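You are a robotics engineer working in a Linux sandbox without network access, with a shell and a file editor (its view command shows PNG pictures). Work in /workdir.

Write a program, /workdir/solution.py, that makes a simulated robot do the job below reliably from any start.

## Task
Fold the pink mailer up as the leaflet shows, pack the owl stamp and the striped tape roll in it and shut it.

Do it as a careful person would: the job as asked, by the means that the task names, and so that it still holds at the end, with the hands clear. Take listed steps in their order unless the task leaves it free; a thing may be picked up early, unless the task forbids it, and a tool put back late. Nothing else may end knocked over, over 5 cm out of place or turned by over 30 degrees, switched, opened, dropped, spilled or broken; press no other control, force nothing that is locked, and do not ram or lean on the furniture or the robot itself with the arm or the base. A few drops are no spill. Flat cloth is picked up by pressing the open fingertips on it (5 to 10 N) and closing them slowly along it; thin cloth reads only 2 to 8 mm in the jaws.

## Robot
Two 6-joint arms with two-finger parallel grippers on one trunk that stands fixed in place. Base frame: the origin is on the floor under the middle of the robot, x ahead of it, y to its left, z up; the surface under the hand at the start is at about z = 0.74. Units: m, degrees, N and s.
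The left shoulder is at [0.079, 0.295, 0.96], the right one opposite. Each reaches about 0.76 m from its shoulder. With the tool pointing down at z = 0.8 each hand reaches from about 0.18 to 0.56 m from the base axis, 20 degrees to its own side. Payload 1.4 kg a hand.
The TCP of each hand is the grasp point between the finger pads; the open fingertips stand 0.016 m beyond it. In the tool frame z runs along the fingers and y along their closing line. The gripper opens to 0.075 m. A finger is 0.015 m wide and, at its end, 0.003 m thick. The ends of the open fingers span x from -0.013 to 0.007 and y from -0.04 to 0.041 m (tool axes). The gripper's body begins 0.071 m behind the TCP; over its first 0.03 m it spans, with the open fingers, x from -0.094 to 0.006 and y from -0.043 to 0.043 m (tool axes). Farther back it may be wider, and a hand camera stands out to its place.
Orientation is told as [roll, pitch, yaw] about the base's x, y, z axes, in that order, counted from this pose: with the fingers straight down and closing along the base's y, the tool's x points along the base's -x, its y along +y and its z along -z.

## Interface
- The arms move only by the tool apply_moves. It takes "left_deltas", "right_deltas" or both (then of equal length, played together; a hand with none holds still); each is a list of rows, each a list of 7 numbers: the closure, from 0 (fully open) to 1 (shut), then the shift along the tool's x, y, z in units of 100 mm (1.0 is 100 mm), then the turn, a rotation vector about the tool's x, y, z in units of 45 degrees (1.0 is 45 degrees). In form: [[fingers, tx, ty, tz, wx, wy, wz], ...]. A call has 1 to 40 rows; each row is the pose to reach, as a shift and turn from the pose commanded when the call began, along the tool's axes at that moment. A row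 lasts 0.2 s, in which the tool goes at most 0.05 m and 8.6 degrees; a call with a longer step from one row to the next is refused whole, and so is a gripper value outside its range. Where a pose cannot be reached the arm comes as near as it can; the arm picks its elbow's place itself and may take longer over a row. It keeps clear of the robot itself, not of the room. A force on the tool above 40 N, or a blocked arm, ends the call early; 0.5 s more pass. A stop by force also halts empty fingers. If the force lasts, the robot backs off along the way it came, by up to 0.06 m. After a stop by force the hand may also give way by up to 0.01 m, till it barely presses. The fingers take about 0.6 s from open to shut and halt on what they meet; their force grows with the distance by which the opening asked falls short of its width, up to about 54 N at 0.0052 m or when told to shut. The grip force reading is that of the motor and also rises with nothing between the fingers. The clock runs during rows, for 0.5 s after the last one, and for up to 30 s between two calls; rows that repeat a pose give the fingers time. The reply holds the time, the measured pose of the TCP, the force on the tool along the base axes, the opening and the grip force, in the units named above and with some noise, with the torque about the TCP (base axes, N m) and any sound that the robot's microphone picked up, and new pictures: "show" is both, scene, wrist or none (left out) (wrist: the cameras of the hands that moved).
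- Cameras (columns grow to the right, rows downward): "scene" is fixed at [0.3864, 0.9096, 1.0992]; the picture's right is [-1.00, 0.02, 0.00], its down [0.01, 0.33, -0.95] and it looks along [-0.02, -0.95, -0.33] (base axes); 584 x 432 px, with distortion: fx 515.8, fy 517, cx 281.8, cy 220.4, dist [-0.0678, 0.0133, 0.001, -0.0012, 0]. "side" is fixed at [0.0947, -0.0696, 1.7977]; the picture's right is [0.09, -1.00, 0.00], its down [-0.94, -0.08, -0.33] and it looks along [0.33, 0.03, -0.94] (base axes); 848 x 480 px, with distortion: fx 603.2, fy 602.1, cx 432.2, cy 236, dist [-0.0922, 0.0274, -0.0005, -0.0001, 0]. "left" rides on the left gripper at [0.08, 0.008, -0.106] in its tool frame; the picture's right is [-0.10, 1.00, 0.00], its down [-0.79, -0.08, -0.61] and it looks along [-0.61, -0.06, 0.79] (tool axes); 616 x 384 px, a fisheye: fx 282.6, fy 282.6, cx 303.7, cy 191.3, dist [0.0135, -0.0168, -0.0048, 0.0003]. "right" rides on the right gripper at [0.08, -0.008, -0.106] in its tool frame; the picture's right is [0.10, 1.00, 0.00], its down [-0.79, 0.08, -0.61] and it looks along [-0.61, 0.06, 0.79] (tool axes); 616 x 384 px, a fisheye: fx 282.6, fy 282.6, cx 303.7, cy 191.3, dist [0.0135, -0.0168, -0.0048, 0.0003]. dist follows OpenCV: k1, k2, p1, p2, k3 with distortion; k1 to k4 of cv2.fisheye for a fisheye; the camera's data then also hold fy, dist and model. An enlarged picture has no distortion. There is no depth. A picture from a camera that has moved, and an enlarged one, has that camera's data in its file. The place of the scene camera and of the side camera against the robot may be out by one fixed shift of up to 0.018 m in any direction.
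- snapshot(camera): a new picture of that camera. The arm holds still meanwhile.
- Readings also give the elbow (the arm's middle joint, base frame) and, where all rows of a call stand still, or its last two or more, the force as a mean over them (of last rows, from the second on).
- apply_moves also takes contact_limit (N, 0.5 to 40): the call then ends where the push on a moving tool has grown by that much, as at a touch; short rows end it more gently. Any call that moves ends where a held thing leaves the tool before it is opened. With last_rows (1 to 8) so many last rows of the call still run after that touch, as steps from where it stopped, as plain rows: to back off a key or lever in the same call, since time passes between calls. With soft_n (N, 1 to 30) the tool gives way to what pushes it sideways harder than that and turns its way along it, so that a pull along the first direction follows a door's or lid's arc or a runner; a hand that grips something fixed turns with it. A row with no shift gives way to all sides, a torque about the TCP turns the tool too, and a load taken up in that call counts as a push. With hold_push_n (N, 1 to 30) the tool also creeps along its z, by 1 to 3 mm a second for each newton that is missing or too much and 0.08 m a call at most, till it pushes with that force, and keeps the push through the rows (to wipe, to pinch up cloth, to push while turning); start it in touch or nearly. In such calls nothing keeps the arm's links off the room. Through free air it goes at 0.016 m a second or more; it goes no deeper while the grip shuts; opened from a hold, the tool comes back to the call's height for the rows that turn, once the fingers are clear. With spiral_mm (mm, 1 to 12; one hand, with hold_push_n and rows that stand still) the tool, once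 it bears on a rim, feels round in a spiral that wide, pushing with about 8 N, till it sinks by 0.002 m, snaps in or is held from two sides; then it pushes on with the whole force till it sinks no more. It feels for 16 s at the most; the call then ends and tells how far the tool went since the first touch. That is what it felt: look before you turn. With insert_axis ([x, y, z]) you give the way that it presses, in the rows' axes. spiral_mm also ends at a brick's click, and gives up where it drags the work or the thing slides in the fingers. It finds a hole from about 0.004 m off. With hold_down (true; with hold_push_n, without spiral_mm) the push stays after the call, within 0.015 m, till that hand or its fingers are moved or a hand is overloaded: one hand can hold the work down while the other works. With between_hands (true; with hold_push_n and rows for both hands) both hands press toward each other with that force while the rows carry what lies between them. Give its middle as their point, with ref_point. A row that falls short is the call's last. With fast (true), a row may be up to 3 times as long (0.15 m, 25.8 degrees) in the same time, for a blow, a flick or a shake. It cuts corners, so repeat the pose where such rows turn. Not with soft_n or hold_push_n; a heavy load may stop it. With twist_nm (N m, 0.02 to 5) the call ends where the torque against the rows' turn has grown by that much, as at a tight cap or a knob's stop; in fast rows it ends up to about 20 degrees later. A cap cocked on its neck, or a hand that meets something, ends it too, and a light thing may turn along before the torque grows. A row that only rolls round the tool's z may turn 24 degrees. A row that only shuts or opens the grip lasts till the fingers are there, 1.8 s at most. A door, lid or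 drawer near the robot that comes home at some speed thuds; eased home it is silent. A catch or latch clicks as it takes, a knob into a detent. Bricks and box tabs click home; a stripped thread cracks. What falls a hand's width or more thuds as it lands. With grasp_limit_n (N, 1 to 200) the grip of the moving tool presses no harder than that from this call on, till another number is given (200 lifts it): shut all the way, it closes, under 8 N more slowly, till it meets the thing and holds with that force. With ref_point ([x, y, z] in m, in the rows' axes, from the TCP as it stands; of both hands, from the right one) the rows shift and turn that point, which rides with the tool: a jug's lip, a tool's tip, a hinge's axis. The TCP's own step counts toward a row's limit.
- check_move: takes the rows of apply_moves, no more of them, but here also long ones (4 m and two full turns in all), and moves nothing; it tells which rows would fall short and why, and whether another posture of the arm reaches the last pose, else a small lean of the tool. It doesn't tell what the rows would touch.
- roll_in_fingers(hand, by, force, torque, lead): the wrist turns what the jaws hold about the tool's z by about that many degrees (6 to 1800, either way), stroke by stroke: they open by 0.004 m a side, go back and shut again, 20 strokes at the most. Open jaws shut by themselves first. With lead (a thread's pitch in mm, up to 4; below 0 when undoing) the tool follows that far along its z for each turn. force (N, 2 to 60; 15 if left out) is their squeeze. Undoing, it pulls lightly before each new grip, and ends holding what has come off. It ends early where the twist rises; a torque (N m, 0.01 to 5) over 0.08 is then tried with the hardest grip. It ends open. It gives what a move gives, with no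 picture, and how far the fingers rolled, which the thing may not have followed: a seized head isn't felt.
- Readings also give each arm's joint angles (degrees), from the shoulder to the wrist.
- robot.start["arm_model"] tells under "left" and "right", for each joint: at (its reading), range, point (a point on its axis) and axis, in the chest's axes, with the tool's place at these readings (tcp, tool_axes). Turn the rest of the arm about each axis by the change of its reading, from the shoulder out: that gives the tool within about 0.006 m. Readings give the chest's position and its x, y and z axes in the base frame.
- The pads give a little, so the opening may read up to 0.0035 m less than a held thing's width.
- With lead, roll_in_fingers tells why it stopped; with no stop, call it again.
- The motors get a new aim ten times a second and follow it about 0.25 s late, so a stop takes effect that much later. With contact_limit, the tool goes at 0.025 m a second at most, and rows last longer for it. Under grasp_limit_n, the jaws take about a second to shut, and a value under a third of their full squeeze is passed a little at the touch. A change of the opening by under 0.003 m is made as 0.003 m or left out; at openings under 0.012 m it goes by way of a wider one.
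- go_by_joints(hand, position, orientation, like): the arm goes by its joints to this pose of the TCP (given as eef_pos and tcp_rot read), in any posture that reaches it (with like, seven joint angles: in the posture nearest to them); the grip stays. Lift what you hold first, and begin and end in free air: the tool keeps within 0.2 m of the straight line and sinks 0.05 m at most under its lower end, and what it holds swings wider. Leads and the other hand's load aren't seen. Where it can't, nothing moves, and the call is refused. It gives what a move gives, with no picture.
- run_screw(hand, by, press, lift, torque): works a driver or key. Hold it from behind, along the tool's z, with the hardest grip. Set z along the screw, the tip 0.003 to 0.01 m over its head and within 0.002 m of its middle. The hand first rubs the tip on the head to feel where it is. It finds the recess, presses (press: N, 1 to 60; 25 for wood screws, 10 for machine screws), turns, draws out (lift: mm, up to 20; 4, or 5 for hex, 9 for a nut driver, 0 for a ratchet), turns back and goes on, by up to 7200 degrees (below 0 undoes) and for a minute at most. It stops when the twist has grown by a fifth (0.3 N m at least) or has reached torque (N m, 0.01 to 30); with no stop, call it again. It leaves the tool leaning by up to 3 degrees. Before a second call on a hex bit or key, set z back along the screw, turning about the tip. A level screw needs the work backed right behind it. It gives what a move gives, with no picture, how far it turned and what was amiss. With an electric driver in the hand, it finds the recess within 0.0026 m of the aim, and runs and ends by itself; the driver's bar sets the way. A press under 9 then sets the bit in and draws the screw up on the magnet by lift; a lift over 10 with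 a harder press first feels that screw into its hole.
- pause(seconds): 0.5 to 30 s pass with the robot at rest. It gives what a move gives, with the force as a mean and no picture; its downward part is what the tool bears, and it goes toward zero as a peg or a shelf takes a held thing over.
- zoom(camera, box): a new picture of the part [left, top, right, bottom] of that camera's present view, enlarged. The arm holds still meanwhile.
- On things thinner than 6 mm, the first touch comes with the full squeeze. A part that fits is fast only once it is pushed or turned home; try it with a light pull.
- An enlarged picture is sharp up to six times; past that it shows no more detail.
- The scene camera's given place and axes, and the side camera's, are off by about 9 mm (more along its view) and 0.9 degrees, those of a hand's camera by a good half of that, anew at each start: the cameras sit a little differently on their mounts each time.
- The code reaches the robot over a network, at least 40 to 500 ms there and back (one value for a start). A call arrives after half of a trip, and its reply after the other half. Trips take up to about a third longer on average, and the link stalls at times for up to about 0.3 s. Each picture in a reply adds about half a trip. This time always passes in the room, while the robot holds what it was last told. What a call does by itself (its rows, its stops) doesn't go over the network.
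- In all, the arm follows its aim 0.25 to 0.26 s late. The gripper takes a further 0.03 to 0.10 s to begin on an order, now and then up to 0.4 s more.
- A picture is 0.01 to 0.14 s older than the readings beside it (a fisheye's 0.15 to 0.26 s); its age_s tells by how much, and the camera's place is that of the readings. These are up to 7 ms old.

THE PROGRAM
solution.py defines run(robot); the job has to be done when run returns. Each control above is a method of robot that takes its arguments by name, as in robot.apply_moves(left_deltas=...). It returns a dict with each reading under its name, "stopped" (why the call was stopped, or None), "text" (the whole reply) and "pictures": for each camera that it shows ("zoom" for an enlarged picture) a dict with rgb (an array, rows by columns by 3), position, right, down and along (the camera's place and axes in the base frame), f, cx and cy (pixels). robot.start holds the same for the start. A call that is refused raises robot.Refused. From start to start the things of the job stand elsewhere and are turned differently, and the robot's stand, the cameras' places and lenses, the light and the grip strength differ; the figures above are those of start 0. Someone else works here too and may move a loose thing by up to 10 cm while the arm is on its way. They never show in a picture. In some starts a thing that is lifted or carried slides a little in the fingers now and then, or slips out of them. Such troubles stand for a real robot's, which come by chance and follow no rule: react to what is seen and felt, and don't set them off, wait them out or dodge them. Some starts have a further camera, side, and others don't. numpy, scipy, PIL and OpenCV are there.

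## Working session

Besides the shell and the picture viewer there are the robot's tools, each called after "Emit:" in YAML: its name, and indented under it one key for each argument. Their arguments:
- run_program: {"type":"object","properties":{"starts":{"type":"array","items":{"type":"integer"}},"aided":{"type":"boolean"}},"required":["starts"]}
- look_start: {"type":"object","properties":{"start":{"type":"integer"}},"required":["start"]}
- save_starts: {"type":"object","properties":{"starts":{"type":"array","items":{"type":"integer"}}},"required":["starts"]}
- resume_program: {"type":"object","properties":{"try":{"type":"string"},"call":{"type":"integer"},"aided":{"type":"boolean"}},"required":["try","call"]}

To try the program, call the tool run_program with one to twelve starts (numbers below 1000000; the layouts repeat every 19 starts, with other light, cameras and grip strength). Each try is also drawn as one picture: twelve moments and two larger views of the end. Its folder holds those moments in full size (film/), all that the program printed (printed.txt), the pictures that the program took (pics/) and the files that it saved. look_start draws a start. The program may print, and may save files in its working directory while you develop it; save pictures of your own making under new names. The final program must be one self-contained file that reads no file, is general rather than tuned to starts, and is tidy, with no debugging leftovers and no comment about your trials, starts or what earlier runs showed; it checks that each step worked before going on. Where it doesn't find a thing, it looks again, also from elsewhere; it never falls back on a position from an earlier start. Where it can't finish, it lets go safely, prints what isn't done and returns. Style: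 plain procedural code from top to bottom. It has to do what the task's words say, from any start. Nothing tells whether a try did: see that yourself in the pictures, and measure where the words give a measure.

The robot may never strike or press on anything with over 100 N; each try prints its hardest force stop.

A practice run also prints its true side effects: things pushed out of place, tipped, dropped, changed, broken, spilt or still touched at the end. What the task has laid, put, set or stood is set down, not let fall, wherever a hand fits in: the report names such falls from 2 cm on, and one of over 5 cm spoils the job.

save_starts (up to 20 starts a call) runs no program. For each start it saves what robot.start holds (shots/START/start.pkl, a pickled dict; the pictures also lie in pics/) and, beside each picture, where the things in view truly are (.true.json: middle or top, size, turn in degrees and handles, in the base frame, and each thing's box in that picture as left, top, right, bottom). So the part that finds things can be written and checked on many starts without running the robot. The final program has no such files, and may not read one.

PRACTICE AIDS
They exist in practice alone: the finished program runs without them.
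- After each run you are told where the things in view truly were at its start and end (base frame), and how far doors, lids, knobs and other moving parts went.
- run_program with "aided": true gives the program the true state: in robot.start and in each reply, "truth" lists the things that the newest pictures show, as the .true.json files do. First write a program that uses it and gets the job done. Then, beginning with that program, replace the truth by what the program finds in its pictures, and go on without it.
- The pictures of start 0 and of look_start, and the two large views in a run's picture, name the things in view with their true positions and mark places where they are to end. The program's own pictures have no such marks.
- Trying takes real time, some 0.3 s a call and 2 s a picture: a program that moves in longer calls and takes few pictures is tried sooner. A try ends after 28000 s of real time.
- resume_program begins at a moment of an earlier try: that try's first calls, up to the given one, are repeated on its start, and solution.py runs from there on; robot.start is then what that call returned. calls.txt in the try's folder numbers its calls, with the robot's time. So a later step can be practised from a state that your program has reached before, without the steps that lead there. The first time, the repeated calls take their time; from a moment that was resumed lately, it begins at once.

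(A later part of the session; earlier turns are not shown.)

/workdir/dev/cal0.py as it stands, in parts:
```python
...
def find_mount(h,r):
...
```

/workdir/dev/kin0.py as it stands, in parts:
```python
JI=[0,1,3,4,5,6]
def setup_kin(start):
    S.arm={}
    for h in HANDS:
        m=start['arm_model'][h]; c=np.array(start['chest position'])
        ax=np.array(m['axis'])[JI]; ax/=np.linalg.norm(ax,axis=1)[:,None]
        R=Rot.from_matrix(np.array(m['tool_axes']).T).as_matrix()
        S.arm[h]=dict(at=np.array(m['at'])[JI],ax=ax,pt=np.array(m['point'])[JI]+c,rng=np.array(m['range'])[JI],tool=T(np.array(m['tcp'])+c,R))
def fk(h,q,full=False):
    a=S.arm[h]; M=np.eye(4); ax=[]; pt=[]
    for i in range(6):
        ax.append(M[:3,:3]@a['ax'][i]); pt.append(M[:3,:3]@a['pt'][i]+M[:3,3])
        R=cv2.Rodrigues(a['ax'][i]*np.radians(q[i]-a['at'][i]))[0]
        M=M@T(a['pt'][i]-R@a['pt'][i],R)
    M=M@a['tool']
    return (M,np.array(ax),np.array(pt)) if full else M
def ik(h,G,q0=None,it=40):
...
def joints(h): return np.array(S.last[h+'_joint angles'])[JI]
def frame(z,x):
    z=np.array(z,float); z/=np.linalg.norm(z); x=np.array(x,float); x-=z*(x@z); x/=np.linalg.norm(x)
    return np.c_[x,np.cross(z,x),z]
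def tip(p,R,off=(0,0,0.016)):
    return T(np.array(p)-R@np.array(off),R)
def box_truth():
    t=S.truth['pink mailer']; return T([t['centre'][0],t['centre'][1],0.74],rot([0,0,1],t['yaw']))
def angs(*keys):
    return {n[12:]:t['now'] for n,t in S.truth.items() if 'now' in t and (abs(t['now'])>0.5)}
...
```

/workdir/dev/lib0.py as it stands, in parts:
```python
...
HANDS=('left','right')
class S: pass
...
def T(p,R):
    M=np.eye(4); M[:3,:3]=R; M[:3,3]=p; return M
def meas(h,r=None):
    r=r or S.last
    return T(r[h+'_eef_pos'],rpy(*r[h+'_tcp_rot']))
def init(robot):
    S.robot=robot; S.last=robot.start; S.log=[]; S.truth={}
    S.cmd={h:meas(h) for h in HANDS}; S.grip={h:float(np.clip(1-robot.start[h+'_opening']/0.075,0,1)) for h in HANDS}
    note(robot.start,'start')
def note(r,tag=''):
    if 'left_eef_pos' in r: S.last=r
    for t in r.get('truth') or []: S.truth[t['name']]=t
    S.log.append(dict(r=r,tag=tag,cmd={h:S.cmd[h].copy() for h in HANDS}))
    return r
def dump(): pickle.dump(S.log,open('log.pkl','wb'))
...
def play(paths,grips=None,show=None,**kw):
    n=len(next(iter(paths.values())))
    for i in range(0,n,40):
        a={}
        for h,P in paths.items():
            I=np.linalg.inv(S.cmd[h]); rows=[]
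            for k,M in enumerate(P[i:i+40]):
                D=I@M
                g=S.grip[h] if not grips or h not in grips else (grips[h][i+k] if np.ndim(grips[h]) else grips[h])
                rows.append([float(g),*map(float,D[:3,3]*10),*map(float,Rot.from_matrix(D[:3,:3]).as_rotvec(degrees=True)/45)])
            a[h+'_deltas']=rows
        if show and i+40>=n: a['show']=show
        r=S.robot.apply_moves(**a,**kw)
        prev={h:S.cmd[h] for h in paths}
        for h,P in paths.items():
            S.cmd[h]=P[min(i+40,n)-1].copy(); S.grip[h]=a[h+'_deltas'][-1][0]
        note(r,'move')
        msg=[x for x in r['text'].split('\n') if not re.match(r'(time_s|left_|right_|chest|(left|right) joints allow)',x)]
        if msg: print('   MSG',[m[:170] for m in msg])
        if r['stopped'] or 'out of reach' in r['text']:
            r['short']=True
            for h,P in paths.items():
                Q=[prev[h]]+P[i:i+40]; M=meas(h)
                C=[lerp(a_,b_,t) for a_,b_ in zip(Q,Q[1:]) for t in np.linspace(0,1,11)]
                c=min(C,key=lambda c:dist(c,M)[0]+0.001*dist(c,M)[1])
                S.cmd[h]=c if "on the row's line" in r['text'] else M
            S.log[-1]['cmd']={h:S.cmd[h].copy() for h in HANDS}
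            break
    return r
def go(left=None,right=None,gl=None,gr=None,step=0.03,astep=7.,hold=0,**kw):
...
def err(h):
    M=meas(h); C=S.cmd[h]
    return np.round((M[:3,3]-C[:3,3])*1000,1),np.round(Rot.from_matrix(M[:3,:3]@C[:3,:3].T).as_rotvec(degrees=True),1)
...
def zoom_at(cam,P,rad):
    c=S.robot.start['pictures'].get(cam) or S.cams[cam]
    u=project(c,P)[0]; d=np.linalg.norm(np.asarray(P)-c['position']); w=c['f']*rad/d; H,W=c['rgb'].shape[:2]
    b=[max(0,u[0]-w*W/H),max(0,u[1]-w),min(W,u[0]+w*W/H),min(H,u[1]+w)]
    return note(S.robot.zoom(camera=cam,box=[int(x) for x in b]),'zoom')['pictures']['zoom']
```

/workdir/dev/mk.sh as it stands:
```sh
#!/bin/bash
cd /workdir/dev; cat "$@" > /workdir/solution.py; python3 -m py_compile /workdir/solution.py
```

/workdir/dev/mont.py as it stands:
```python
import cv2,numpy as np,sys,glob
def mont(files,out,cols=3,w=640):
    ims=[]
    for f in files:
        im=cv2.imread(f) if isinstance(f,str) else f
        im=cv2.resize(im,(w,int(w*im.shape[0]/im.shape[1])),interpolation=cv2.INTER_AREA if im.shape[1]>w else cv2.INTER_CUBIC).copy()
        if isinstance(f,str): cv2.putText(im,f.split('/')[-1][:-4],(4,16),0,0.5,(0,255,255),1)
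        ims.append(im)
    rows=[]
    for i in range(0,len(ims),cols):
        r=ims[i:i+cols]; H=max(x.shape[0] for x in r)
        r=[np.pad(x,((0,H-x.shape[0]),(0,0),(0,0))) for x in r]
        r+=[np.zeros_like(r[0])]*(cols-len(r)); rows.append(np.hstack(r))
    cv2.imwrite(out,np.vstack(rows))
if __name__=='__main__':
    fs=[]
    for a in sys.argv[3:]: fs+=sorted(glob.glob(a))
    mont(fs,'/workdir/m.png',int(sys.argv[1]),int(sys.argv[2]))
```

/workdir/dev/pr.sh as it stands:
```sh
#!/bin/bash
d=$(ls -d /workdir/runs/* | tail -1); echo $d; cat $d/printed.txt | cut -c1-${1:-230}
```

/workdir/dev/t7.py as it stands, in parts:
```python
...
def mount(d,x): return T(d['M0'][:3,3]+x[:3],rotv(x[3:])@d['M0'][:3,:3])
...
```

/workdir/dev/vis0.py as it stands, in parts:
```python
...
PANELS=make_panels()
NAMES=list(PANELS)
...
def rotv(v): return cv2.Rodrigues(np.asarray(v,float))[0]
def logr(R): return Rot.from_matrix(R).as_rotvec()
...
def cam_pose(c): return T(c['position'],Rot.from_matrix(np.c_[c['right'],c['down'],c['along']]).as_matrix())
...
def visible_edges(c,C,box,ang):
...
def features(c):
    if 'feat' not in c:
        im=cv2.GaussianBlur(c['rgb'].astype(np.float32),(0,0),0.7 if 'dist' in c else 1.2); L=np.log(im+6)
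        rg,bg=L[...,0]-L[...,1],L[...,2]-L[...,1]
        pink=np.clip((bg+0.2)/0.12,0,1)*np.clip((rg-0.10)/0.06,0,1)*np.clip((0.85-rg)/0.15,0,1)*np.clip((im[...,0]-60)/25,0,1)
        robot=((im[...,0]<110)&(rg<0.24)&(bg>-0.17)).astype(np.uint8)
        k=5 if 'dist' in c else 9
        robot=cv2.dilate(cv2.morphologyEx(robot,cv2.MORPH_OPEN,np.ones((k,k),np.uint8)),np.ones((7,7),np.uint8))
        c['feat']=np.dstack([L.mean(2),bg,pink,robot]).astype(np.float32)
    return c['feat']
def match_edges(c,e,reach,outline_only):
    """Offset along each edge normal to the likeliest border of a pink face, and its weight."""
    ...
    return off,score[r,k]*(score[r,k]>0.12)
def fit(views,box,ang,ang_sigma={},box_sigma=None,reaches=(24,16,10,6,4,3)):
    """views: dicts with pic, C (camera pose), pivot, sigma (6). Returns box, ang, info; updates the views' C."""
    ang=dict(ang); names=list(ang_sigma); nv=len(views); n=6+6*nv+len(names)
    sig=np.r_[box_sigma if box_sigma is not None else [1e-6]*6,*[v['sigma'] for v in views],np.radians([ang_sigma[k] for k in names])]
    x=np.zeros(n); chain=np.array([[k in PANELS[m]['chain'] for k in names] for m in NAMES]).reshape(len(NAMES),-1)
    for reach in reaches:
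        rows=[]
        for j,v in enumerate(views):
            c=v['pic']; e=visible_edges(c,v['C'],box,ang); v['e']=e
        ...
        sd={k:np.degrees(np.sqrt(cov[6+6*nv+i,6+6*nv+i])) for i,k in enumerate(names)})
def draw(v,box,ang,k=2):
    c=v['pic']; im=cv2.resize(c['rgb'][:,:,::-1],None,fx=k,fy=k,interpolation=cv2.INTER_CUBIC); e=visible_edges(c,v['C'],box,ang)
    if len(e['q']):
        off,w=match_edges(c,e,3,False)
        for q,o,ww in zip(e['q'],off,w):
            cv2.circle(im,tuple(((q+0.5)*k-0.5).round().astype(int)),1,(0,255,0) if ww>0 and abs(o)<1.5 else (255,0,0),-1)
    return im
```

```bash
cd /workdir/dev
python3 - <<'E'
s=open('vis0.py').read()
s=s.replace("np.clip((rg-0.10)/0.06,0,1)*","np.maximum(np.clip((rg-0.10)/0.06,0,1),np.clip((im[...,0]-235)/12,0,1))*")
a=s.index("def fit(views"); b=s.index("def draw(")
open('vis1.py','w').write(s[:a])
E
cat > world0.py <<'E'
HINGES=NAMES[1:]
SLOT={'box':slice(0,6),'left':slice(6,12),'right':slice(12,18),'scene':slice(18,24),'side':slice(24,30)}
NSTATE=30+len(HINGES)
CHAIN=np.array([[k in PANELS[m]['chain'] for k in HINGES] for m in NAMES])
def setup_world(start,box):
    S.box=box; S.ang={k:0. for k in HINGES}; S.dq={h:np.zeros(6) for h in HANDS}
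    S.camfix={c:np.eye(4) for c in ('scene','side')}; S.seen_at={h:joints(h) for h in HANDS}
    arm=np.radians([0.8,0.8,0.8,2.5,2.5,3.5]); cam=np.r_[[0.012]*3,np.radians([0.8]*3)]
    S.cov=np.diag(np.r_[0.02,0.02,0.002,1e-4,1e-4,0.05,arm,arm,cam,cam,np.radians([0.1]*len(HINGES))]**2)
    S.mount={h:find_mount(h,start)[0] for h in HANDS}
def loosen(shift=0.,turn=0.,**hinges):
    for i,s in ((0,shift),(1,shift),(5,np.radians(turn))): S.cov[i,i]+=s*s
    for k,(a,s) in hinges.items():
        i=30+HINGES.index(k); S.cov[i,:]=S.cov[:,i]=0; S.cov[i,i]=np.radians(s)**2
        if a is not None: S.ang[k]=float(a)
def true_pose(h,r=None):
    r=r or S.last; q=np.array(r[h+'_joint angles'])[JI]
    return meas(h,r)@np.linalg.inv(fk(h,q))@fk(h,q+S.dq[h])
def aim(h,G,q0=None):
    q,e=ik(h,G,joints(h) if q0 is None else q0)
    return G@np.linalg.inv(fk(h,q))@fk(h,q-S.dq[h]),q,e
def view_pose(v):
    if v['cam'] in HANDS: C=true_pose(v['cam'],v['r'])@S.mount[v['cam']]
    else: C=cam_pose(v['pic'])@S.camfix[v['cam']]
    return T(C[:3,3]+v['x'][:3],rotv(v['x'][3:])@C[:3,:3])
def observe(views,reaches=(14,9,6,4,3)):
    """One filter update from pictures; views: (camera name, reply, picture)."""
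    views=[dict(cam=cam,r=r,pic=pic,x=np.zeros(6)) for cam,r,pic in views]; n=NSTATE+6*len(views)
    for v in views:
        if v['cam'] in HANDS:
            h=v['cam']; q=np.array(v['r'][h+'_joint angles'])[JI]; way=np.linalg.norm(q-S.seen_at[h]); S.seen_at[h]=q
            S.cov[SLOT[h],SLOT[h]]+=np.diag(np.radians(np.array([.3,.5,.5,1,1,1])*(0.03+min(way,90)/150))**2)
    prior=np.zeros((n,n)); prior[:NSTATE,:NSTATE]=np.linalg.inv(S.cov)
    prior[NSTATE:,NSTATE:]=np.diag(np.tile(np.r_[[0.0003]*3,[0.001]*3],len(views))**-2.)
    x=np.zeros(n); A=prior
    for reach in reaches:
        rows=[]
        for j,v in enumerate(views):
            c=v['pic']; C=v['C']=view_pose(v); e=visible_edges(c,C,S.box,S.ang)
            if len(e['P'])==0: continue
            scale=np.clip(np.median(np.linalg.norm(e['G'],axis=(1,2)))/1800,0.6,2)
            off,w=match_edges(c,e,max(3,int(reach*scale)),reach>10)
            g=np.einsum('ni,nij->nj',e['n'],e['G']); J=np.zeros((len(g),n)); P=e['P']
            J[:,:3]=g; J[:,3:6]=np.cross(P-S.box[:3,3],g)
            J[:,NSTATE+6*j:NSTATE+6*j+6]=own=np.c_[-g,-np.cross(P-C[:3,3],g)]
            if v['cam'] in HANDS:
                h=v['cam']; _,ax,pt=fk(h,np.array(v['r'][h+'_joint angles'])[JI]+S.dq[h],True)
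                J[:,SLOT[h]]=np.array([-np.cross(P-p,g)@a for a,p in zip(ax,pt)]).T
            else: J[:,SLOT[v['cam']]]=own
            for k,name in enumerate(HINGES):
                M=e['F'][name]; p=PANELS[name]
                J[:,30+k]=CHAIN[e['own'],k]*(np.cross(P-M[:3,:3]@p['hinge']-M[:3,3],g)@(M[:3,:3]@p['axis']))
            noise=np.hypot(0.6,np.linalg.norm(g,axis=1)*np.where(e['crease'],0.0012,0.0005))
            rows.append((J,off,w,noise,np.maximum(noise*1.5,reach*scale/5),e['own']))
        if not rows: return dict(n=0,share=0.,views=views,by={})
        J,off,w,noise,tol,own=[np.concatenate(a) for a in zip(*rows)]; dx=np.zeros(n)
        for it in range(6):
            W=w/(1+((off-J@dx)/(tol*max(1,3-it)))**2)**2/noise**2/6
            A=J.T@(J*W[:,None])+prior; dx=np.linalg.solve(A,J.T@(W*off)-prior@x)
        x+=dx; S.box=T(S.box[:3,3]+dx[:3],rotv(dx[3:6])@S.box[:3,:3])
        for h in HANDS: S.dq[h]=S.dq[h]+np.degrees(dx[SLOT[h]])
        for cam in S.camfix:
            if cam in S.robot.start['pictures']:
                G=cam_pose(S.robot.start['pictures'][cam]); C=G@S.camfix[cam]; d=dx[SLOT[cam]]
                S.camfix[cam]=np.linalg.inv(G)@T(C[:3,3]+d[:3],rotv(d[3:])@C[:3,:3])
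        for k,name in enumerate(HINGES): S.ang[name]+=np.degrees(dx[30+k])
        for j,v in enumerate(views): v['x']=v['x']+dx[NSTATE+6*j:NSTATE+6*j+6]
    S.cov=np.linalg.inv(A)[:NSTATE,:NSTATE]; S.cov=(S.cov+S.cov.T)/2
    good=(w>0)&(np.abs(off-J@dx)<2*noise)
    for v in views: v['C']=view_pose(v)
    return dict(n=int(good.sum()),share=float(good.mean()),views=views,by={m:(int(good[own==i].sum()),int((own==i).sum())) for i,m in enumerate(NAMES)})
def draw(v,k=2):
    c=v['pic']; im=cv2.resize(c['rgb'][:,:,::-1],None,fx=k,fy=k,interpolation=cv2.INTER_CUBIC); e=visible_edges(c,v['C'],S.box,S.ang)
    if len(e['q']):
        off,w=match_edges(c,e,3,False)
        for q,o,ww in zip(e['q'],off,w):
            cv2.circle(im,tuple(((q+0.5)*k-0.5).round().astype(int)),1,(0,255,0) if ww>0 and abs(o)<1.5 else (255,0,0),-1)
    return im
E
cat > ex1.py <<'E'
def views_of(r): return [(c,r,p) for c,p in r['pictures'].items()]
def begin(robot):
    init(robot); setup_kin(robot.start); setup_world(robot.start,box_truth()); S.k=0
    observe([v for v in views_of(robot.start) if v[0] not in HANDS],(20,14,9,6,4,3))
    observe([v for v in views_of(robot.start) if v[0] in HANDS],(30,24,14,9,6,4,3))
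def tipnow(h,off=(0,0,0.016)): return (np.linalg.inv(S.box)@true_pose(h)@np.r_[off,1])[:3]
def mv(left=None,right=None,**kw):
    W={}
    for h,w in (('left',left),('right',right)):
        if w is None: continue
        q=None; W[h]=[]
        for G in (w if isinstance(w,list) else [w]):
            C,q,e=aim(h,S.box@G,q); W[h].append(C)
            if e>0.002: print('   UNREACHABLE',h,e,q.round())
    return go(**W,**kw)
def see(*hs,tag='',save=True,reaches=(14,9,6,4,3)):
    vs=[]
    for h in hs:
        if h in HANDS:
            r=note(S.robot.snapshot(camera=h),'snap'); vs.append((h,r if 'left_eef_pos' in r else S.last,r['pictures'][h]))
        else: p=zoom_at(h,S.box[:3,3]+[0,0,0.04],0.17); vs.append((h,S.last,p))
    i=observe(vs,reaches)
    for v in i['views']:
        S.k+=1; cv2.imwrite('v%02d_%s_%s.jpg'%(S.k,v['cam'],tag),draw(v,2 if v['cam'] in HANDS else 1))
    t=S.truth['pink mailer']
    print('%s t%.0f n%d %.2f'%(tag,S.last['time_s'],i['n'],i['share']),'box',np.round((S.box[:2,3]-t['centre'][:2])*1000,1),t['centre'],t['yaw'],t['tilt'],*[(h[0],np.round(tipnow(h)*1000,1)) for h in HANDS],'est',{k:round(float(a)) for k,a in S.ang.items() if abs(a)>1.5},'true',angs())
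    return i
def forces(tag=''):
    print('  ',tag,*[(h[0],np.round(tipnow(h)*1000,1),np.round(S.box[:3,:3].T@err(h)[0],1),np.round(S.box[:3,:3].T@S.last.get(h+'_mean force',S.last[h+'_wrist_force']),1)) for h in HANDS])
E
cat > e4.py <<'E'
def run(robot):
    np.set_printoptions(legacy='1.25',formatter={'all':lambda x:'%g'%x}); begin(robot)
    Rr=frame((-.35,0,-1),(0,-1,0)); Rl=frame((0,.45,-1),(-1,0,0))
    mv(left=tip((-.05,-.135,.08),Rl),right=tip((.07,0.0,.08),Rr),gl=1,gr=1)
    mv(left=tip((-.05,-.125,.015),Rl),right=tip((.07,0.0,.02),Rr),hold=1); see('left','right',tag='near')
    mv(left=tip((-.05,-.125,-.006),Rl),right=tip((.07,0.0,-.025),Rr),step=0.008,hold=2); forces('down'); loosen(0.002,1); see('left',tag='down')
    mv(left=tip((-.05,-.102,-.004),Rl),step=0.005,hold=2); forces('edge'); loosen(0.002,1); see('left',tag='edge')
    def arc(a0,a1,r): return [tip((-.05,-.0516-r*np.cos(np.radians(a)),-0.002+r*np.sin(np.radians(a))),Rl) for a in np.linspace(a0,a1,int(abs(a1-a0)/5)+1)]
    last=0
    for a in (20,45):
        mv(left=arc(last,a,0.051),hold=2); last=a; forces('arc'); loosen(0.002,1,front=(a,8)); see('left',tag='arc%d'%a)
    mv(left=arc(45,45,0.085),step=0.01,hold=1); loosen(front=(20,20)); see('scene',tag='released')
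    note(robot.pause(seconds=5)); see('scene',tag='later')
    mv(left=tip((-.05,-.125,.004),Rl))
    for a in (90,115):
        mv(left=arc(10,a,0.05),hold=2); forces('arc'); loosen(0.002,1,front=(a,10)); see('scene',tag='arc%d'%a)
        mv(left=arc(a,20,0.06)+[tip((-.05,-.125,.004),Rl)],step=0.015); loosen(0.002,1,front=(a/2,20)); see('scene',tag='released')
    note(robot.pause(seconds=10)); see('scene',tag='later')
    dump()
E
echo 'lib0.py kin0.py vis1.py cal0.py world0.py ex1.py' > parts; ./mk.sh $(cat parts) e4.py
```

```text
(no output)
```

Emit:
run_program:
  starts: [6]
  aided: true

```text
start 6: the program ran to its end; ended at 59 s after 27 calls; force stops 2, the hardest at 49 N; side effects: none; picture: runs/007_start6/film.png
truly, at the start (base frame, m): pink mailer middle [0.419, 0.116, 0.741], turned -105.0 degrees; owl stamp middle [0.41, -0.171, 0.753], turned 165.0 degrees; pink mailer inside top [0.423, 0.115, 0.743], turned -105.0 degrees; striped tape roll middle [0.383, -0.249, 0.753], turned -20.0 degrees; order tray middle [0.397, -0.209, 0.744], turned 160.0 degrees; pink mailer right inner wall middle [0.371, -0.067, 0.741], turned to -0.0 degrees (shut 90.0, open 0.0); pink mailer right wall top middle [0.38, -0.034, 0.741], turned to -0.0 degrees (shut 90.0, open 0.0); pink mailer front wall middle [0.339, 0.137, 0.741], turned to 0.0 degrees (shut 90.0, open 0.0); pink mailer right outer wall middle [0.388, 0.0, 0.741], turned to -0.0 degrees (shut 90.0, open 0.0); pink mailer right front ear middle [0.313, 0.032, 0.741], turned to -0.0 degrees (shut 90.0, open 0.0); pink mailer left front ear middle [0.367, 0.24, 0.741], turned to -0.0 degrees (shut 90.0, open 0.0); pink mailer right back ear middle [0.471, -0.009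, 0.741], turned to 0.0 degrees (shut 90.0, open 0.0); pink mailer left outer wall middle [0.449, 0.232, 0.741], turned to -0.0 degrees (shut 90.0, open 0.0); pink mailer right lid wing middle [0.552, -0.023, 0.741], turned to 0.0 degrees (shut 90.0, open 0.0); pink mailer left wall top middle [0.458, 0.266, 0.741], turned to -0.0 degrees (shut 90.0, open 0.0); pink mailer back wall middle [0.499, 0.095, 0.741], turned to -0.0 degrees (shut 90.0, open 0.0)
truly, at the end (base frame, m): pink mailer middle [0.426, 0.122, 0.742], turned -105.0 degrees; owl stamp middle [0.41, -0.171, 0.753], turned 165.0 degrees; pink mailer inside top [0.43, 0.121, 0.743], turned -105.0 degrees; striped tape roll middle [0.383, -0.249, 0.753], turned -20.0 degrees; pink mailer right outer wall middle [0.395, 0.006, 0.742], turned to 0.0 degrees (shut 90.0, open 0.0); pink mailer front wall middle [0.346, 0.143, 0.742], turned to 0.0 degrees (shut 90.0, open 0.0); pink mailer left front ear middle [0.375, 0.247, 0.742], turned to 0.0 degrees (shut 90.0, open 0.0); pink mailer right wall top middle [0.386, -0.027, 0.742], turned to -0.0 degrees (shut 90.0, open 0.0); pink mailer right back ear middle [0.477, -0.003, 0.742], turned to 0.0 degrees (shut 90.0, open 0.0); pink mailer right front ear middle [0.319, 0.039, 0.742], turned to 0.0 degrees (shut 90.0, open 0.0); pink mailer right inner wall middle [0.377, -0.06, 0.742], turned to -0.0 degrees (shut 90.0, open 0.0); pink mailer back wall middle [0.506, 0.101, 0.742], turned to -0.0 degrees (shut 90.0, open 0.0); pink mailer left outer wall middle [0.457, 0.238, 0.742], turned to -0.0 degrees (shut 90.0, open 0.0); pink mailer left wall top middle [0.466, 0.272, 0.742], turned to 0.0 degrees (shut 90.0, open 0.0); pink mailer right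 lid wing middle [0.559, -0.017, 0.742], turned to 0.0 degrees (shut 90.0, open 0.0); pink mailer lid middle [0.585, 0.08, 0.742], turned to 0.0 degrees (shut 90.0, open 0.0)
truly, parts that move: pink mailer right inner wall turns from 90 (shut) to 0 (open) degrees: -0 at the start, -0 to -0 on the way, -0 at the end; pink mailer right wall top turns from 90 (shut) to 0 (open) degrees: -0 at the start, -0 to -0 on the way, -0 at the end; pink mailer front wall turns from 90 (shut) to 0 (open) degrees: 0 at the start, 0 to 0.1 on the way, 0 at the end; pink mailer right outer wall turns from 90 (shut) to 0 (open) degrees: -0 at the start, -0 to -0 on the way, 0 at the end; pink mailer right front ear turns from 90 (shut) to 0 (open) degrees: -0 at the start, -0 to -0 on the way, 0 at the end; pink mailer left front ear turns from 90 (shut) to 0 (open) degrees: -0 at the start, -0 to -0 on the way, 0 at the end; pink mailer right back ear turns from 90 (shut) to 0 (open) degrees: 0 at the start, 0 to 0 on the way, 0 at the end; pink mailer left outer wall turns from 90 (shut) to 0 (open) degrees: -0 at the start, -0 to -0 on the way, -0 at the end
e from after the stop); the commanded pose is now the measured one']
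   arc ('l', array([-42.9, -123.6, 2.3]), array([0, 0, 0]), array([0.9, 0, 1.1])) ('r', array([70.2, 6.9, 5.4]), array([-5.8, 6.6, 30.1]), array([0.6, -0.3, -0.2]))
arc20 t13 n271 0.71 box [7.9 -2.4] [0.422, 0.124, 0.742] -105.0 0 ('l', array([-42.4, -124.1, 2.2])) ('r', array([71.1, 6.1, 5.4])) est {'front': 19} true {}
   MSG ['stops so far: 2, the hardest at 49 N']
   arc ('l', array([-50, -88.2, 31.3]), array([0.1, -0.6, -2.9]), array([0.8, -1, -3])) ('r', array([71.2, 6, 5.3]), array([-5.8, 6.5, 30]), array([0.1, -0.1, 0.1]))
arc45 t16 n241 0.61 box [8 -2.3] [0.422, 0.124, 0.742] -105.0 0 ('l', array([-50.1, -87.9, 31.5])) ('r', array([71.3, 5.9, 5.3])) est {'front': 39} true {}
   MSG ['stops so far: 2, the hardest at 49 N']
released t18 n277 0.61 box [8.1 -1.9] [0.422, 0.124, 0.742] -105.0 0 ('l', array([-48.8, -107.5, 57.8])) ('r', array([71.7, 6, 5.3])) est {'front': 11} true {}
later t24 n277 0.61 box [8 -1.8] [0.422, 0.124, 0.742] -105.0 0 ('l', array([-48.7, -107.7, 57.7])) ('r', array([71.7, 5.9, 5.3])) est {'front': 11} true {}
   MSG ['stops so far: 2, the hardest at 49 N']
   MSG ['stops so far: 2, the hardest at 49 N']
   arc ('l', array([-50.4, -50.9, 48.1]), array([-0.4, 0.6, -0.1]), array([0, -3.5, 0.2])) ('r', array([71.7, 5.9, 5.3]), array([-5.9, 6.4, 30]), array([-0.2, 0.4, 0.2]))
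arc90 t30 n297 0.60 box [6.8 -0.8] [0.426, 0.122, 0.742] -105.0 0 ('l', array([-50.2, -54.2, 48.1])) ('r', array([71.5, 3.3, 5.3])) est {'front': 90} true {}
   MSG ['stops so far: 2, the hardest at 49 N']
released t35 n278 0.80 box [7.4 -1.1] [0.426, 0.122, 0.742] -105.0 0 ('l', array([-50.1, -123, 4.1])) ('r', array([71.3, 2.6, 5.3])) est {'front': 45} true {}
   MSG ['stops so far: 2, the hardest at 49 N']
   arc ('l', array([-51.2, -29.9, 44.9]), array([-1.1, 0.4, 1.4]), array([-0, -4.7, 1.1])) ('r', array([71.3, 2.6, 5.3]), array([-5.9, 6.4, 30]), array([0.2, 0.1, 0.3]))
arc115 t41 n273 0.55 box [7.4 -0.9] [0.426, 0.122, 0.742] -105.0 0 ('l', array([-51.1, -29.9, 44.9])) ('r', array([71.4, 2.7, 5.3])) est {'front': 107} true {}
   MSG ['stops so far: 2, the hardest at 49 N']
released t47 n278 0.81 box [7.4 -1] [0.426, 0.122, 0.742] -105.0 0 ('l', array([-50.5, -122.5, 3.8])) ('r', array([71.4, 2.6, 5.3])) est {'front': 58} true {}
later t58 n279 0.81 box [7.4 -1] [0.426, 0.122, 0.742] -105.0 0 ('l', array([-50.5, -122.8, 3.7])) ('r', array([71.3, 2.5, 5.3])) est {'front': 58} true {}
```

```bash
cd /workdir; dev/pr.sh 700 | head -14; python3 dev/mont.py 3 600 'runs/007_start6/v0[3-8]*.jpg'
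```

```text
/workdir/runs/007_start6
near t6 n611 0.77 box [8 -1.1] [0.419, 0.116, 0.741] -105.0 0 ('l', array([-50.5, -127.3, 18])) ('r', array([75.1, 5.7, 23.3])) est {} true {}
   down ('l', array([-50.3, -125.9, 1.7]), array([-0.3, -0.9, 7.9]), array([0.6, -7.6, 18.4])) ('r', array([64.4, 6, 2.8]), array([-5.4, 5.7, 27.5]), array([5.3, -1.8, 10.3]))
down t9 n311 0.81 box [8.5 -2.5] [0.421, 0.123, 0.741] -105.0 0 ('l', array([-44, -126.7, 1.7])) ('r', array([70.3, 5, 2.8])) est {} true {}
   MSG ['stops so far: 1, the hardest at 48 N', 'stopped in row 5 (left hand): the force on the tool passed its limit at 48 N (the readings are from after the stop); the commanded pose is now the measured one']
   edge ('l', array([-42.6, -123.2, 5.1]), array([0, 0, 0]), array([0.8, 3.5, 1])) ('r', array([69.6, 5.6, 5.6]), array([-6, 6.4, 30.3]), array([-1.5, 2.5, -0.1]))
edge t11 n289 0.75 box [7 -3.1] [0.422, 0.124, 0.742] -105.0 0 ('l', array([-41.6, -123.2, 4.8])) ('r', array([69.9, 6.6, 5.6])) est {} true {}
   MSG ['stops so far: 2, the hardest at 49 N', 'stopped in row 3 (left hand): the force on the tool passed its limit at 49 N (the readings are from after the stop); the commanded pose is now the measured one']
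   arc ('l', array([-42.9, -123.6, 2.3]), array([0, 0, 0]), array([0.9, 0, 1.1])) ('r', array([70.2, 6.9, 5.4]), array([-5.8, 6.6, 30.1]), array([0.6, -0.3, -0.2]))
arc20 t13 n271 0.71 box [7.9 -2.4] [0.422, 0.124, 0.742] -105.0 0 ('l', array([-42.4, -124.1, 2.2])) ('r', array([71.1, 6.1, 5.4])) est {'front': 19} true {}
   MSG ['stops so far: 2, the hardest at 49 N']
   arc ('l', array([-50, -88.2, 31.3]), array([0.1, -0.6, -2.9]), array([0.8, -1, -3])) ('r', array([71.2, 6, 5.3]), array([-5.8, 6.5, 30]), array([0.1, -0.1, 0.1]))
arc45 t16 n241 0.61 box [8 -2.3] [0.422, 0.124, 0.742] -105.0 0 ('l', array([-50.1, -87.9, 31.5])) ('r', array([71.3, 5.9, 5.3])) est {'front': 39} true {}
   MSG ['stops so far: 2, the hardest at 49 N']
```

View /workdir/m.png

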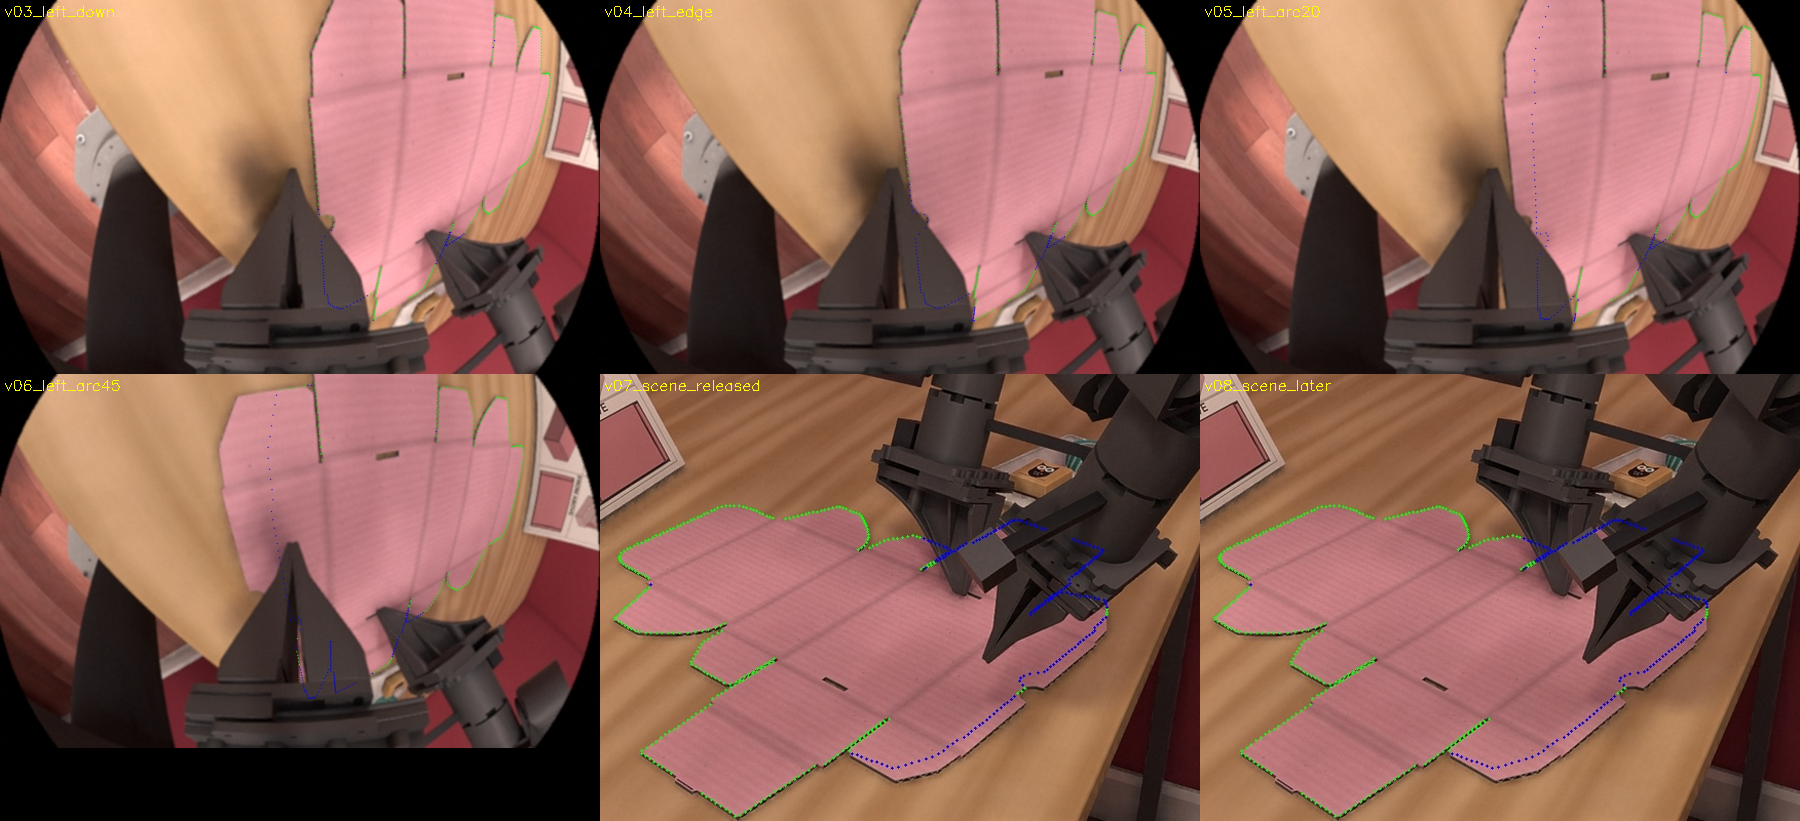

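```bash
cd /workdir/dev; cat > t9.py <<'E'
exec(open('lib0.py').read()+open('kin0.py').read())
for run in ('006_start6','007_start6','003_start8'):
  L=pickle.load(open(f'../runs/{run}/log.pkl','rb')); setup_kin(L[0]['r'])
  for i,l in enumerate(L):
    r=l['r']
    if l['tag']!='move' or r['stopped']: continue
    for h in HANDS:
        if h+'_mean force' not in r: continue
        q=np.array(r[h+'_joint angles'])[JI]; M,ax,pt=fk(h,q,True); J=np.vstack([np.cross(ax,M[:3,3]-pt).T,ax.T])
        C=l['cmd'][h]; Mm=meas(h,r); e=np.r_[C[:3,3]-Mm[:3,3],Rot.from_matrix(C[:3,:3]@Mm[:3,:3].T).as_rotvec()]
        dq=np.linalg.solve(J,e); tau=-J.T@np.r_[r[h+'_wrist_force'],r[h+'_moment']]; tm=-J.T@np.r_[r[h+'_mean force'],r[h+'_moment']]
        if run[:3]=='007' and i>5: continue
        if run[:3]=='006' and (h=='right' and i>9 or h=='left' and i<9): continue
        print(run[:3],i,h[0],np.round(np.degrees(dq),2),np.round(tm,2))
E
python3 t9.py
```

```text
006 2 r [ 0.01  0.    0.79 -0.8  -0.31  0.21] [ 0.12  0.92  0.41 -0.03  0.03 -0.01]
006 3 r [ 0.01  0.14  0.73 -0.95 -0.37  0.22] [ 0.01  0.74  0.32 -0.03  0.08  0.01]
006 4 r [-0.03  0.27  0.55 -0.89 -0.38  0.18] [-0.12  0.22 -0.52 -0.57  0.12  0.06]
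006 5 r [-0.03  0.36  0.49 -0.7  -0.34  0.17] [ 0.16  0.82  0.61  0.19  0.01 -0.06]
006 6 r [-0.02  0.6   0.69 -1.29 -0.32  0.18] [-0.15  0.98  0.2  -0.23  0.15  0.03]
006 7 r [-0.01  1.22  0.66 -1.8  -0.26  0.17] [-0.07  1.56  0.39 -0.32  0.19 -0.05]
006 8 r [ 0.07  1.7   0.84 -2.35  0.1   0.16] [-0.11  2.29  0.42 -0.57  0.3  -0.  ]
006 9 l [ 0.12  0.43  0.22 -0.63 -0.14 -0.03] [-0.14  0.67  0.4   0.12 -0.15  0.07]
006 9 r [ 0.09  1.75  0.72 -2.19  0.16  0.16] [-0.03  1.97  0.22 -0.63  0.21  0.01]
006 10 l [ 0.11  0.49  0.12 -0.67 -0.07  0.04] [-0.08  0.48  0.13  0.02 -0.15  0.06]
006 11 l [ 0.04  0.51  0.23 -0.81 -0.1  -0.03] [-0.11  0.54  0.4   0.16 -0.14  0.06]
006 12 l [ 0.04  0.3   0.15 -0.5  -0.06  0.07] [-0.07  0.66  0.52  0.22 -0.17  0.1 ]
007 5 l [-0.24  2.57 -0.15 -2.39 -0.34  0.15] [-0.52  2.98 -0.28 -0.26 -0.5   0.03]
007 5 r [ 0.36  2.95  0.96 -2.22  0.71  0.27] [ 0.47  3.58  0.55 -0.98  0.41  0.08]
003 1 l [-0.52  0.93 -0.92  0.03 -1.   -0.52] [ 0.09 -0.51 -1.53 -0.91  0.01 -0.16]
003 1 r [ 0.07  0.18 -0.32  0.27 -0.06  0.17] [ 0.46 -0.25 -0.74 -0.38 -0.26  0.07]
003 9 l [-0.08  0.7  -0.1  -0.43 -0.68  0.03] [ 0.15  0.26 -0.02 -0.29 -0.23  0.04]
003 9 r [ 0.06  0.16 -0.27  0.24 -0.06  0.16] [ 0.14 -0.14 -0.4  -0.19 -0.11  0.05]
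003 11 l [-0.12 -0.56  0.2   0.01 -0.01  0.38] [ 0.05  0.25  0.86  0.61 -0.02 -0.04]
003 11 r [ 0.04  0.14 -0.26  0.24 -0.06  0.14] [ 0.13  0.02 -0.3  -0.26 -0.07  0.06]
003 13 l [-0.14 -0.26 -0.03  0.2  -0.03 -0.04] [-0.21  0.17  0.85  0.61  0.07  0.12]
003 13 r [ 0.03  0.12 -0.21  0.22 -0.06  0.13] [ 0.04 -0.06 -0.31 -0.21 -0.08  0.04]
003 15 l [-0.23  0.08 -0.03  0.02 -0.18  0.07] [-0.02 -0.35 -1.26 -0.81  0.09 -0.04]
003 15 r [ 0.01  0.11 -0.17  0.19 -0.06  0.11] [ 0.13 -0.07 -0.32 -0.16 -0.07  0.  ]
003 17 l [-0.06 -0.25  0.08 -0.05 -0.03  0.34] [-0.1   0.21  1.05  0.79  0.11 -0.1 ]
003 17 r [ 0.01  0.11 -0.17  0.19 -0.06  0.11] [ 0.04 -0.09 -0.32 -0.18 -0.05  0.06]
003 19 l [-0.23 -0.05 -0.21  0.08 -0.06 -0.43] [-0.08 -0.25 -0.27 -0.02  0.08 -0.01]
003 19 r [-0.02  0.09 -0.15  0.19 -0.06  0.08] [ 0.1  -0.06 -0.27 -0.18 -0.07  0.02]
```

```bash
cd /workdir/dev
python3 - <<'E'
s=open('world0.py').read()
s=s.replace('''def aim(h,G,q0=None):
    q,e=ik(h,G,joints(h) if q0 is None else q0)
    return G@np.linalg.inv(fk(h,q))@fk(h,q-S.dq[h]),q,e
''','''STIFF=np.array([80,80,80,10,10,10.])
def aim(h,G,q0=None,F=None):
    q,e=ik(h,G,joints(h) if q0 is None else q0); M,ax,pt=fk(h,q,True); give=0
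    if F is not None: give=np.degrees(np.cross(ax,M[:3,3]+0.016*M[:3,2]-pt)@F/STIFF)
    return G@np.linalg.inv(M)@fk(h,q-S.dq[h]+give),q,e
''')
s+='''
def agreement(v,ang,names):
    e=visible_edges(v['pic'],v['C'],S.box,ang); m=CHAIN[e['own']][:,[HINGES.index(k) for k in names]].any(1)
    if not m.any(): return 0.
    e={k:x[m] for k,x in e.items() if k!='F'}; off,w=match_edges(v['pic'],e,4,False)
    return float(np.sum(w*np.exp(-0.5*(off/2.5)**2)))
def scan(views,name,lo,hi,step=2.):
    views=[dict(cam=cam,r=r,pic=pic,x=np.zeros(6)) for cam,r,pic in views]
    for v in views: v['C']=view_pose(v)
    A=np.arange(lo,hi+0.1,step); sc=[sum(agreement(v,{**S.ang,name:a},[name]) for v in views) for a in A]
    loosen(**{name:(A[int(np.argmax(sc))],3)})
'''
open('world0.py','w').write(s)
s=open('ex1.py').read()
s=s.replace("            C,q,e=aim(h,S.box@G,q); W[h].append(C)","            G,F=G if isinstance(G,tuple) else (G,(0,0,0))\n            C,q,e=aim(h,S.box@G,q,S.box[:3,:3]@F); W[h].append(C)")
s=s.replace("    i=observe(vs,reaches)\n","""    i=observe(vs,reaches)
""").replace("def see(*hs,tag='',save=True,","def see(*hs,tag='',cheat=True,").replace("    i=observe(vs,reaches)","""    if cheat:
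        for t in S.log[-1]['r'].get('truth') or []:
            k=TRUE.get(t['name'][12:])
            if k and abs(t['now']-S.ang[k])>1: loosen(**{k:(t['now'],1)})
    i=observe(vs,reaches)""")
s=s.replace("*[(h[0],np.round(tipnow(h)*1000,1)) for h in HANDS],'est',{k:round(float(a)) for k,a in S.ang.items() if abs(a)>1.5},'true',angs())","*[h[0]+str(np.round(tipnow(h)*1000,1)) for h in HANDS],' '.join('%s=%.0f'%(k,a) for k,a in S.ang.items() if abs(a)>1.5))")
s=s.replace("*[(h[0],np.round(tipnow(h)*1000,1),np.round(S.box[:3,:3].T@err(h)[0],1),np.round(S.box[:3,:3].T@S.last.get(h+'_mean force',S.last[h+'_wrist_force']),1)) for h in HANDS])","*[h[0]+str(np.round(tipnow(h)*1000,1))+'F'+str(np.round(S.box[:3,:3].T@push(h),1)) for h in HANDS])")
s+='''TRUE={'front wall':'front','back wall':'back','lid':'lid','tuck flap':'tuck'}
for a,b in (('left','L'),('right','R')):
    TRUE.update({a+' front ear':'fear'+b,a+' back ear':'bear'+b,a+' outer wall':'outer'+b,a+' wall top':'top'+b,a+' inner wall':'inner'+b,a+' lid wing':'wing'+b})
np.set_printoptions(formatter={'all':lambda x:'%g'%x})
def push(h):
    M,ax,pt=fk(h,joints(h),True); J=np.vstack([np.cross(ax,M[:3,3]-pt).T,ax.T]); C=S.cmd[h]; Mm=meas(h)
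    dq=np.linalg.solve(J,np.r_[C[:3,3]-Mm[:3,3],logr(C[:3,:3]@Mm[:3,:3].T)])
    Jt=np.cross(ax,M[:3,3]+0.016*M[:3,2]-pt); w=1/np.array([.5,.5,.5,.1,.1,.1])
    return np.linalg.lstsq(Jt*w[:,None],STIFF*dq*w,rcond=None)[0]
'''
open('ex1.py','w').write(s)
s=open('lib0.py').read()
s=s.replace("r'(time_s|left_|right_|chest|","r'(time_s|stops so far|left_|right_|chest|")
open('lib0.py','w').write(s)
E
cat > e4.py <<'E'
def run(robot):
    begin(robot)
    Rr=frame((-.35,0,-1),(0,-1,0)); Rl=frame((0,.15,-1),(-1,0,0))
    mv(left=tip((-.05,-.135,.08),Rl),right=tip((.07,0.0,.08),Rr),gl=1,gr=1)
    mv(left=tip((-.05,-.125,.015),Rl),right=tip((.07,0.0,.015),Rr),hold=1); see('left','right',tag='near')
    mv(right=[tip((.07,0.0,.004),Rr),(tip((.07,0.0,.004),Rr),(0,0,-10))],step=0.008,hold=2); forces('hold'); loosen(0.002,1); see('left',tag='hold')
    def arc(a0,a1,r,N=0):
        return [(tip((-.05,-.0516-r*np.cos(a),0.0005+r*np.sin(a)),Rl),N*np.array([0,np.cos(a),-np.sin(a)])+np.array([0,np.sin(a),np.cos(a)])*(1 if N else 0)) for a in np.radians(np.linspace(a0,a1,int(abs(a1-a0)/5)+1))]
    for tilt,N in ((.15,3),(.15,6),(.4,4),(0,4)):
        Rl=frame((0,tilt,-1),(-1,0,0))
        mv(left=tip((-.05,-.121,.012),Rl))
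        mv(left=(tip((-.05,-.121,.0005),Rl),(0,0,-2)),step=0.005,hold=2); forces('down')
        mv(left=(tip((-.05,-.1168,.0005),Rl),(0,N,-1)),step=0.005,hold=2); forces('edge'); loosen(0.002,1); see('left',tag='edge')
        mv(left=arc(0,20,0.065,N),step=0.005,hold=2); forces('arc'); loosen(0.002,1); see('left',tag='arc')
        if S.ang['front']>8: break
    else: return dump()
    mv(left=arc(20,45,0.065,N),step=0.005,hold=2); forces('arc'); loosen(0.002,1); see('left',tag='arc45')
    mv(left=arc(45,45,0.085),step=0.01,hold=1); see('scene',tag='released')
    note(robot.pause(seconds=5)); see('scene',tag='later')
    Rl=frame((0,.6,-1),(-1,0,0))
    mv(left=tip((-.05,-.125,.004),Rl))
    for a in (90,120):
        mv(left=arc(5,a,0.05),hold=2); forces('arc'); loosen(0.002,1); see('scene',tag='arc%d'%a)
        mv(left=arc(a,20,0.055)+[tip((-.05,-.125,.004),Rl)],step=0.015); loosen(0.002,1); see('scene',tag='released')
    note(robot.pause(seconds=10)); see('scene',tag='later')
    dump()
E
./mk.sh $(cat parts) e4.py
```

```text
(no output)
```

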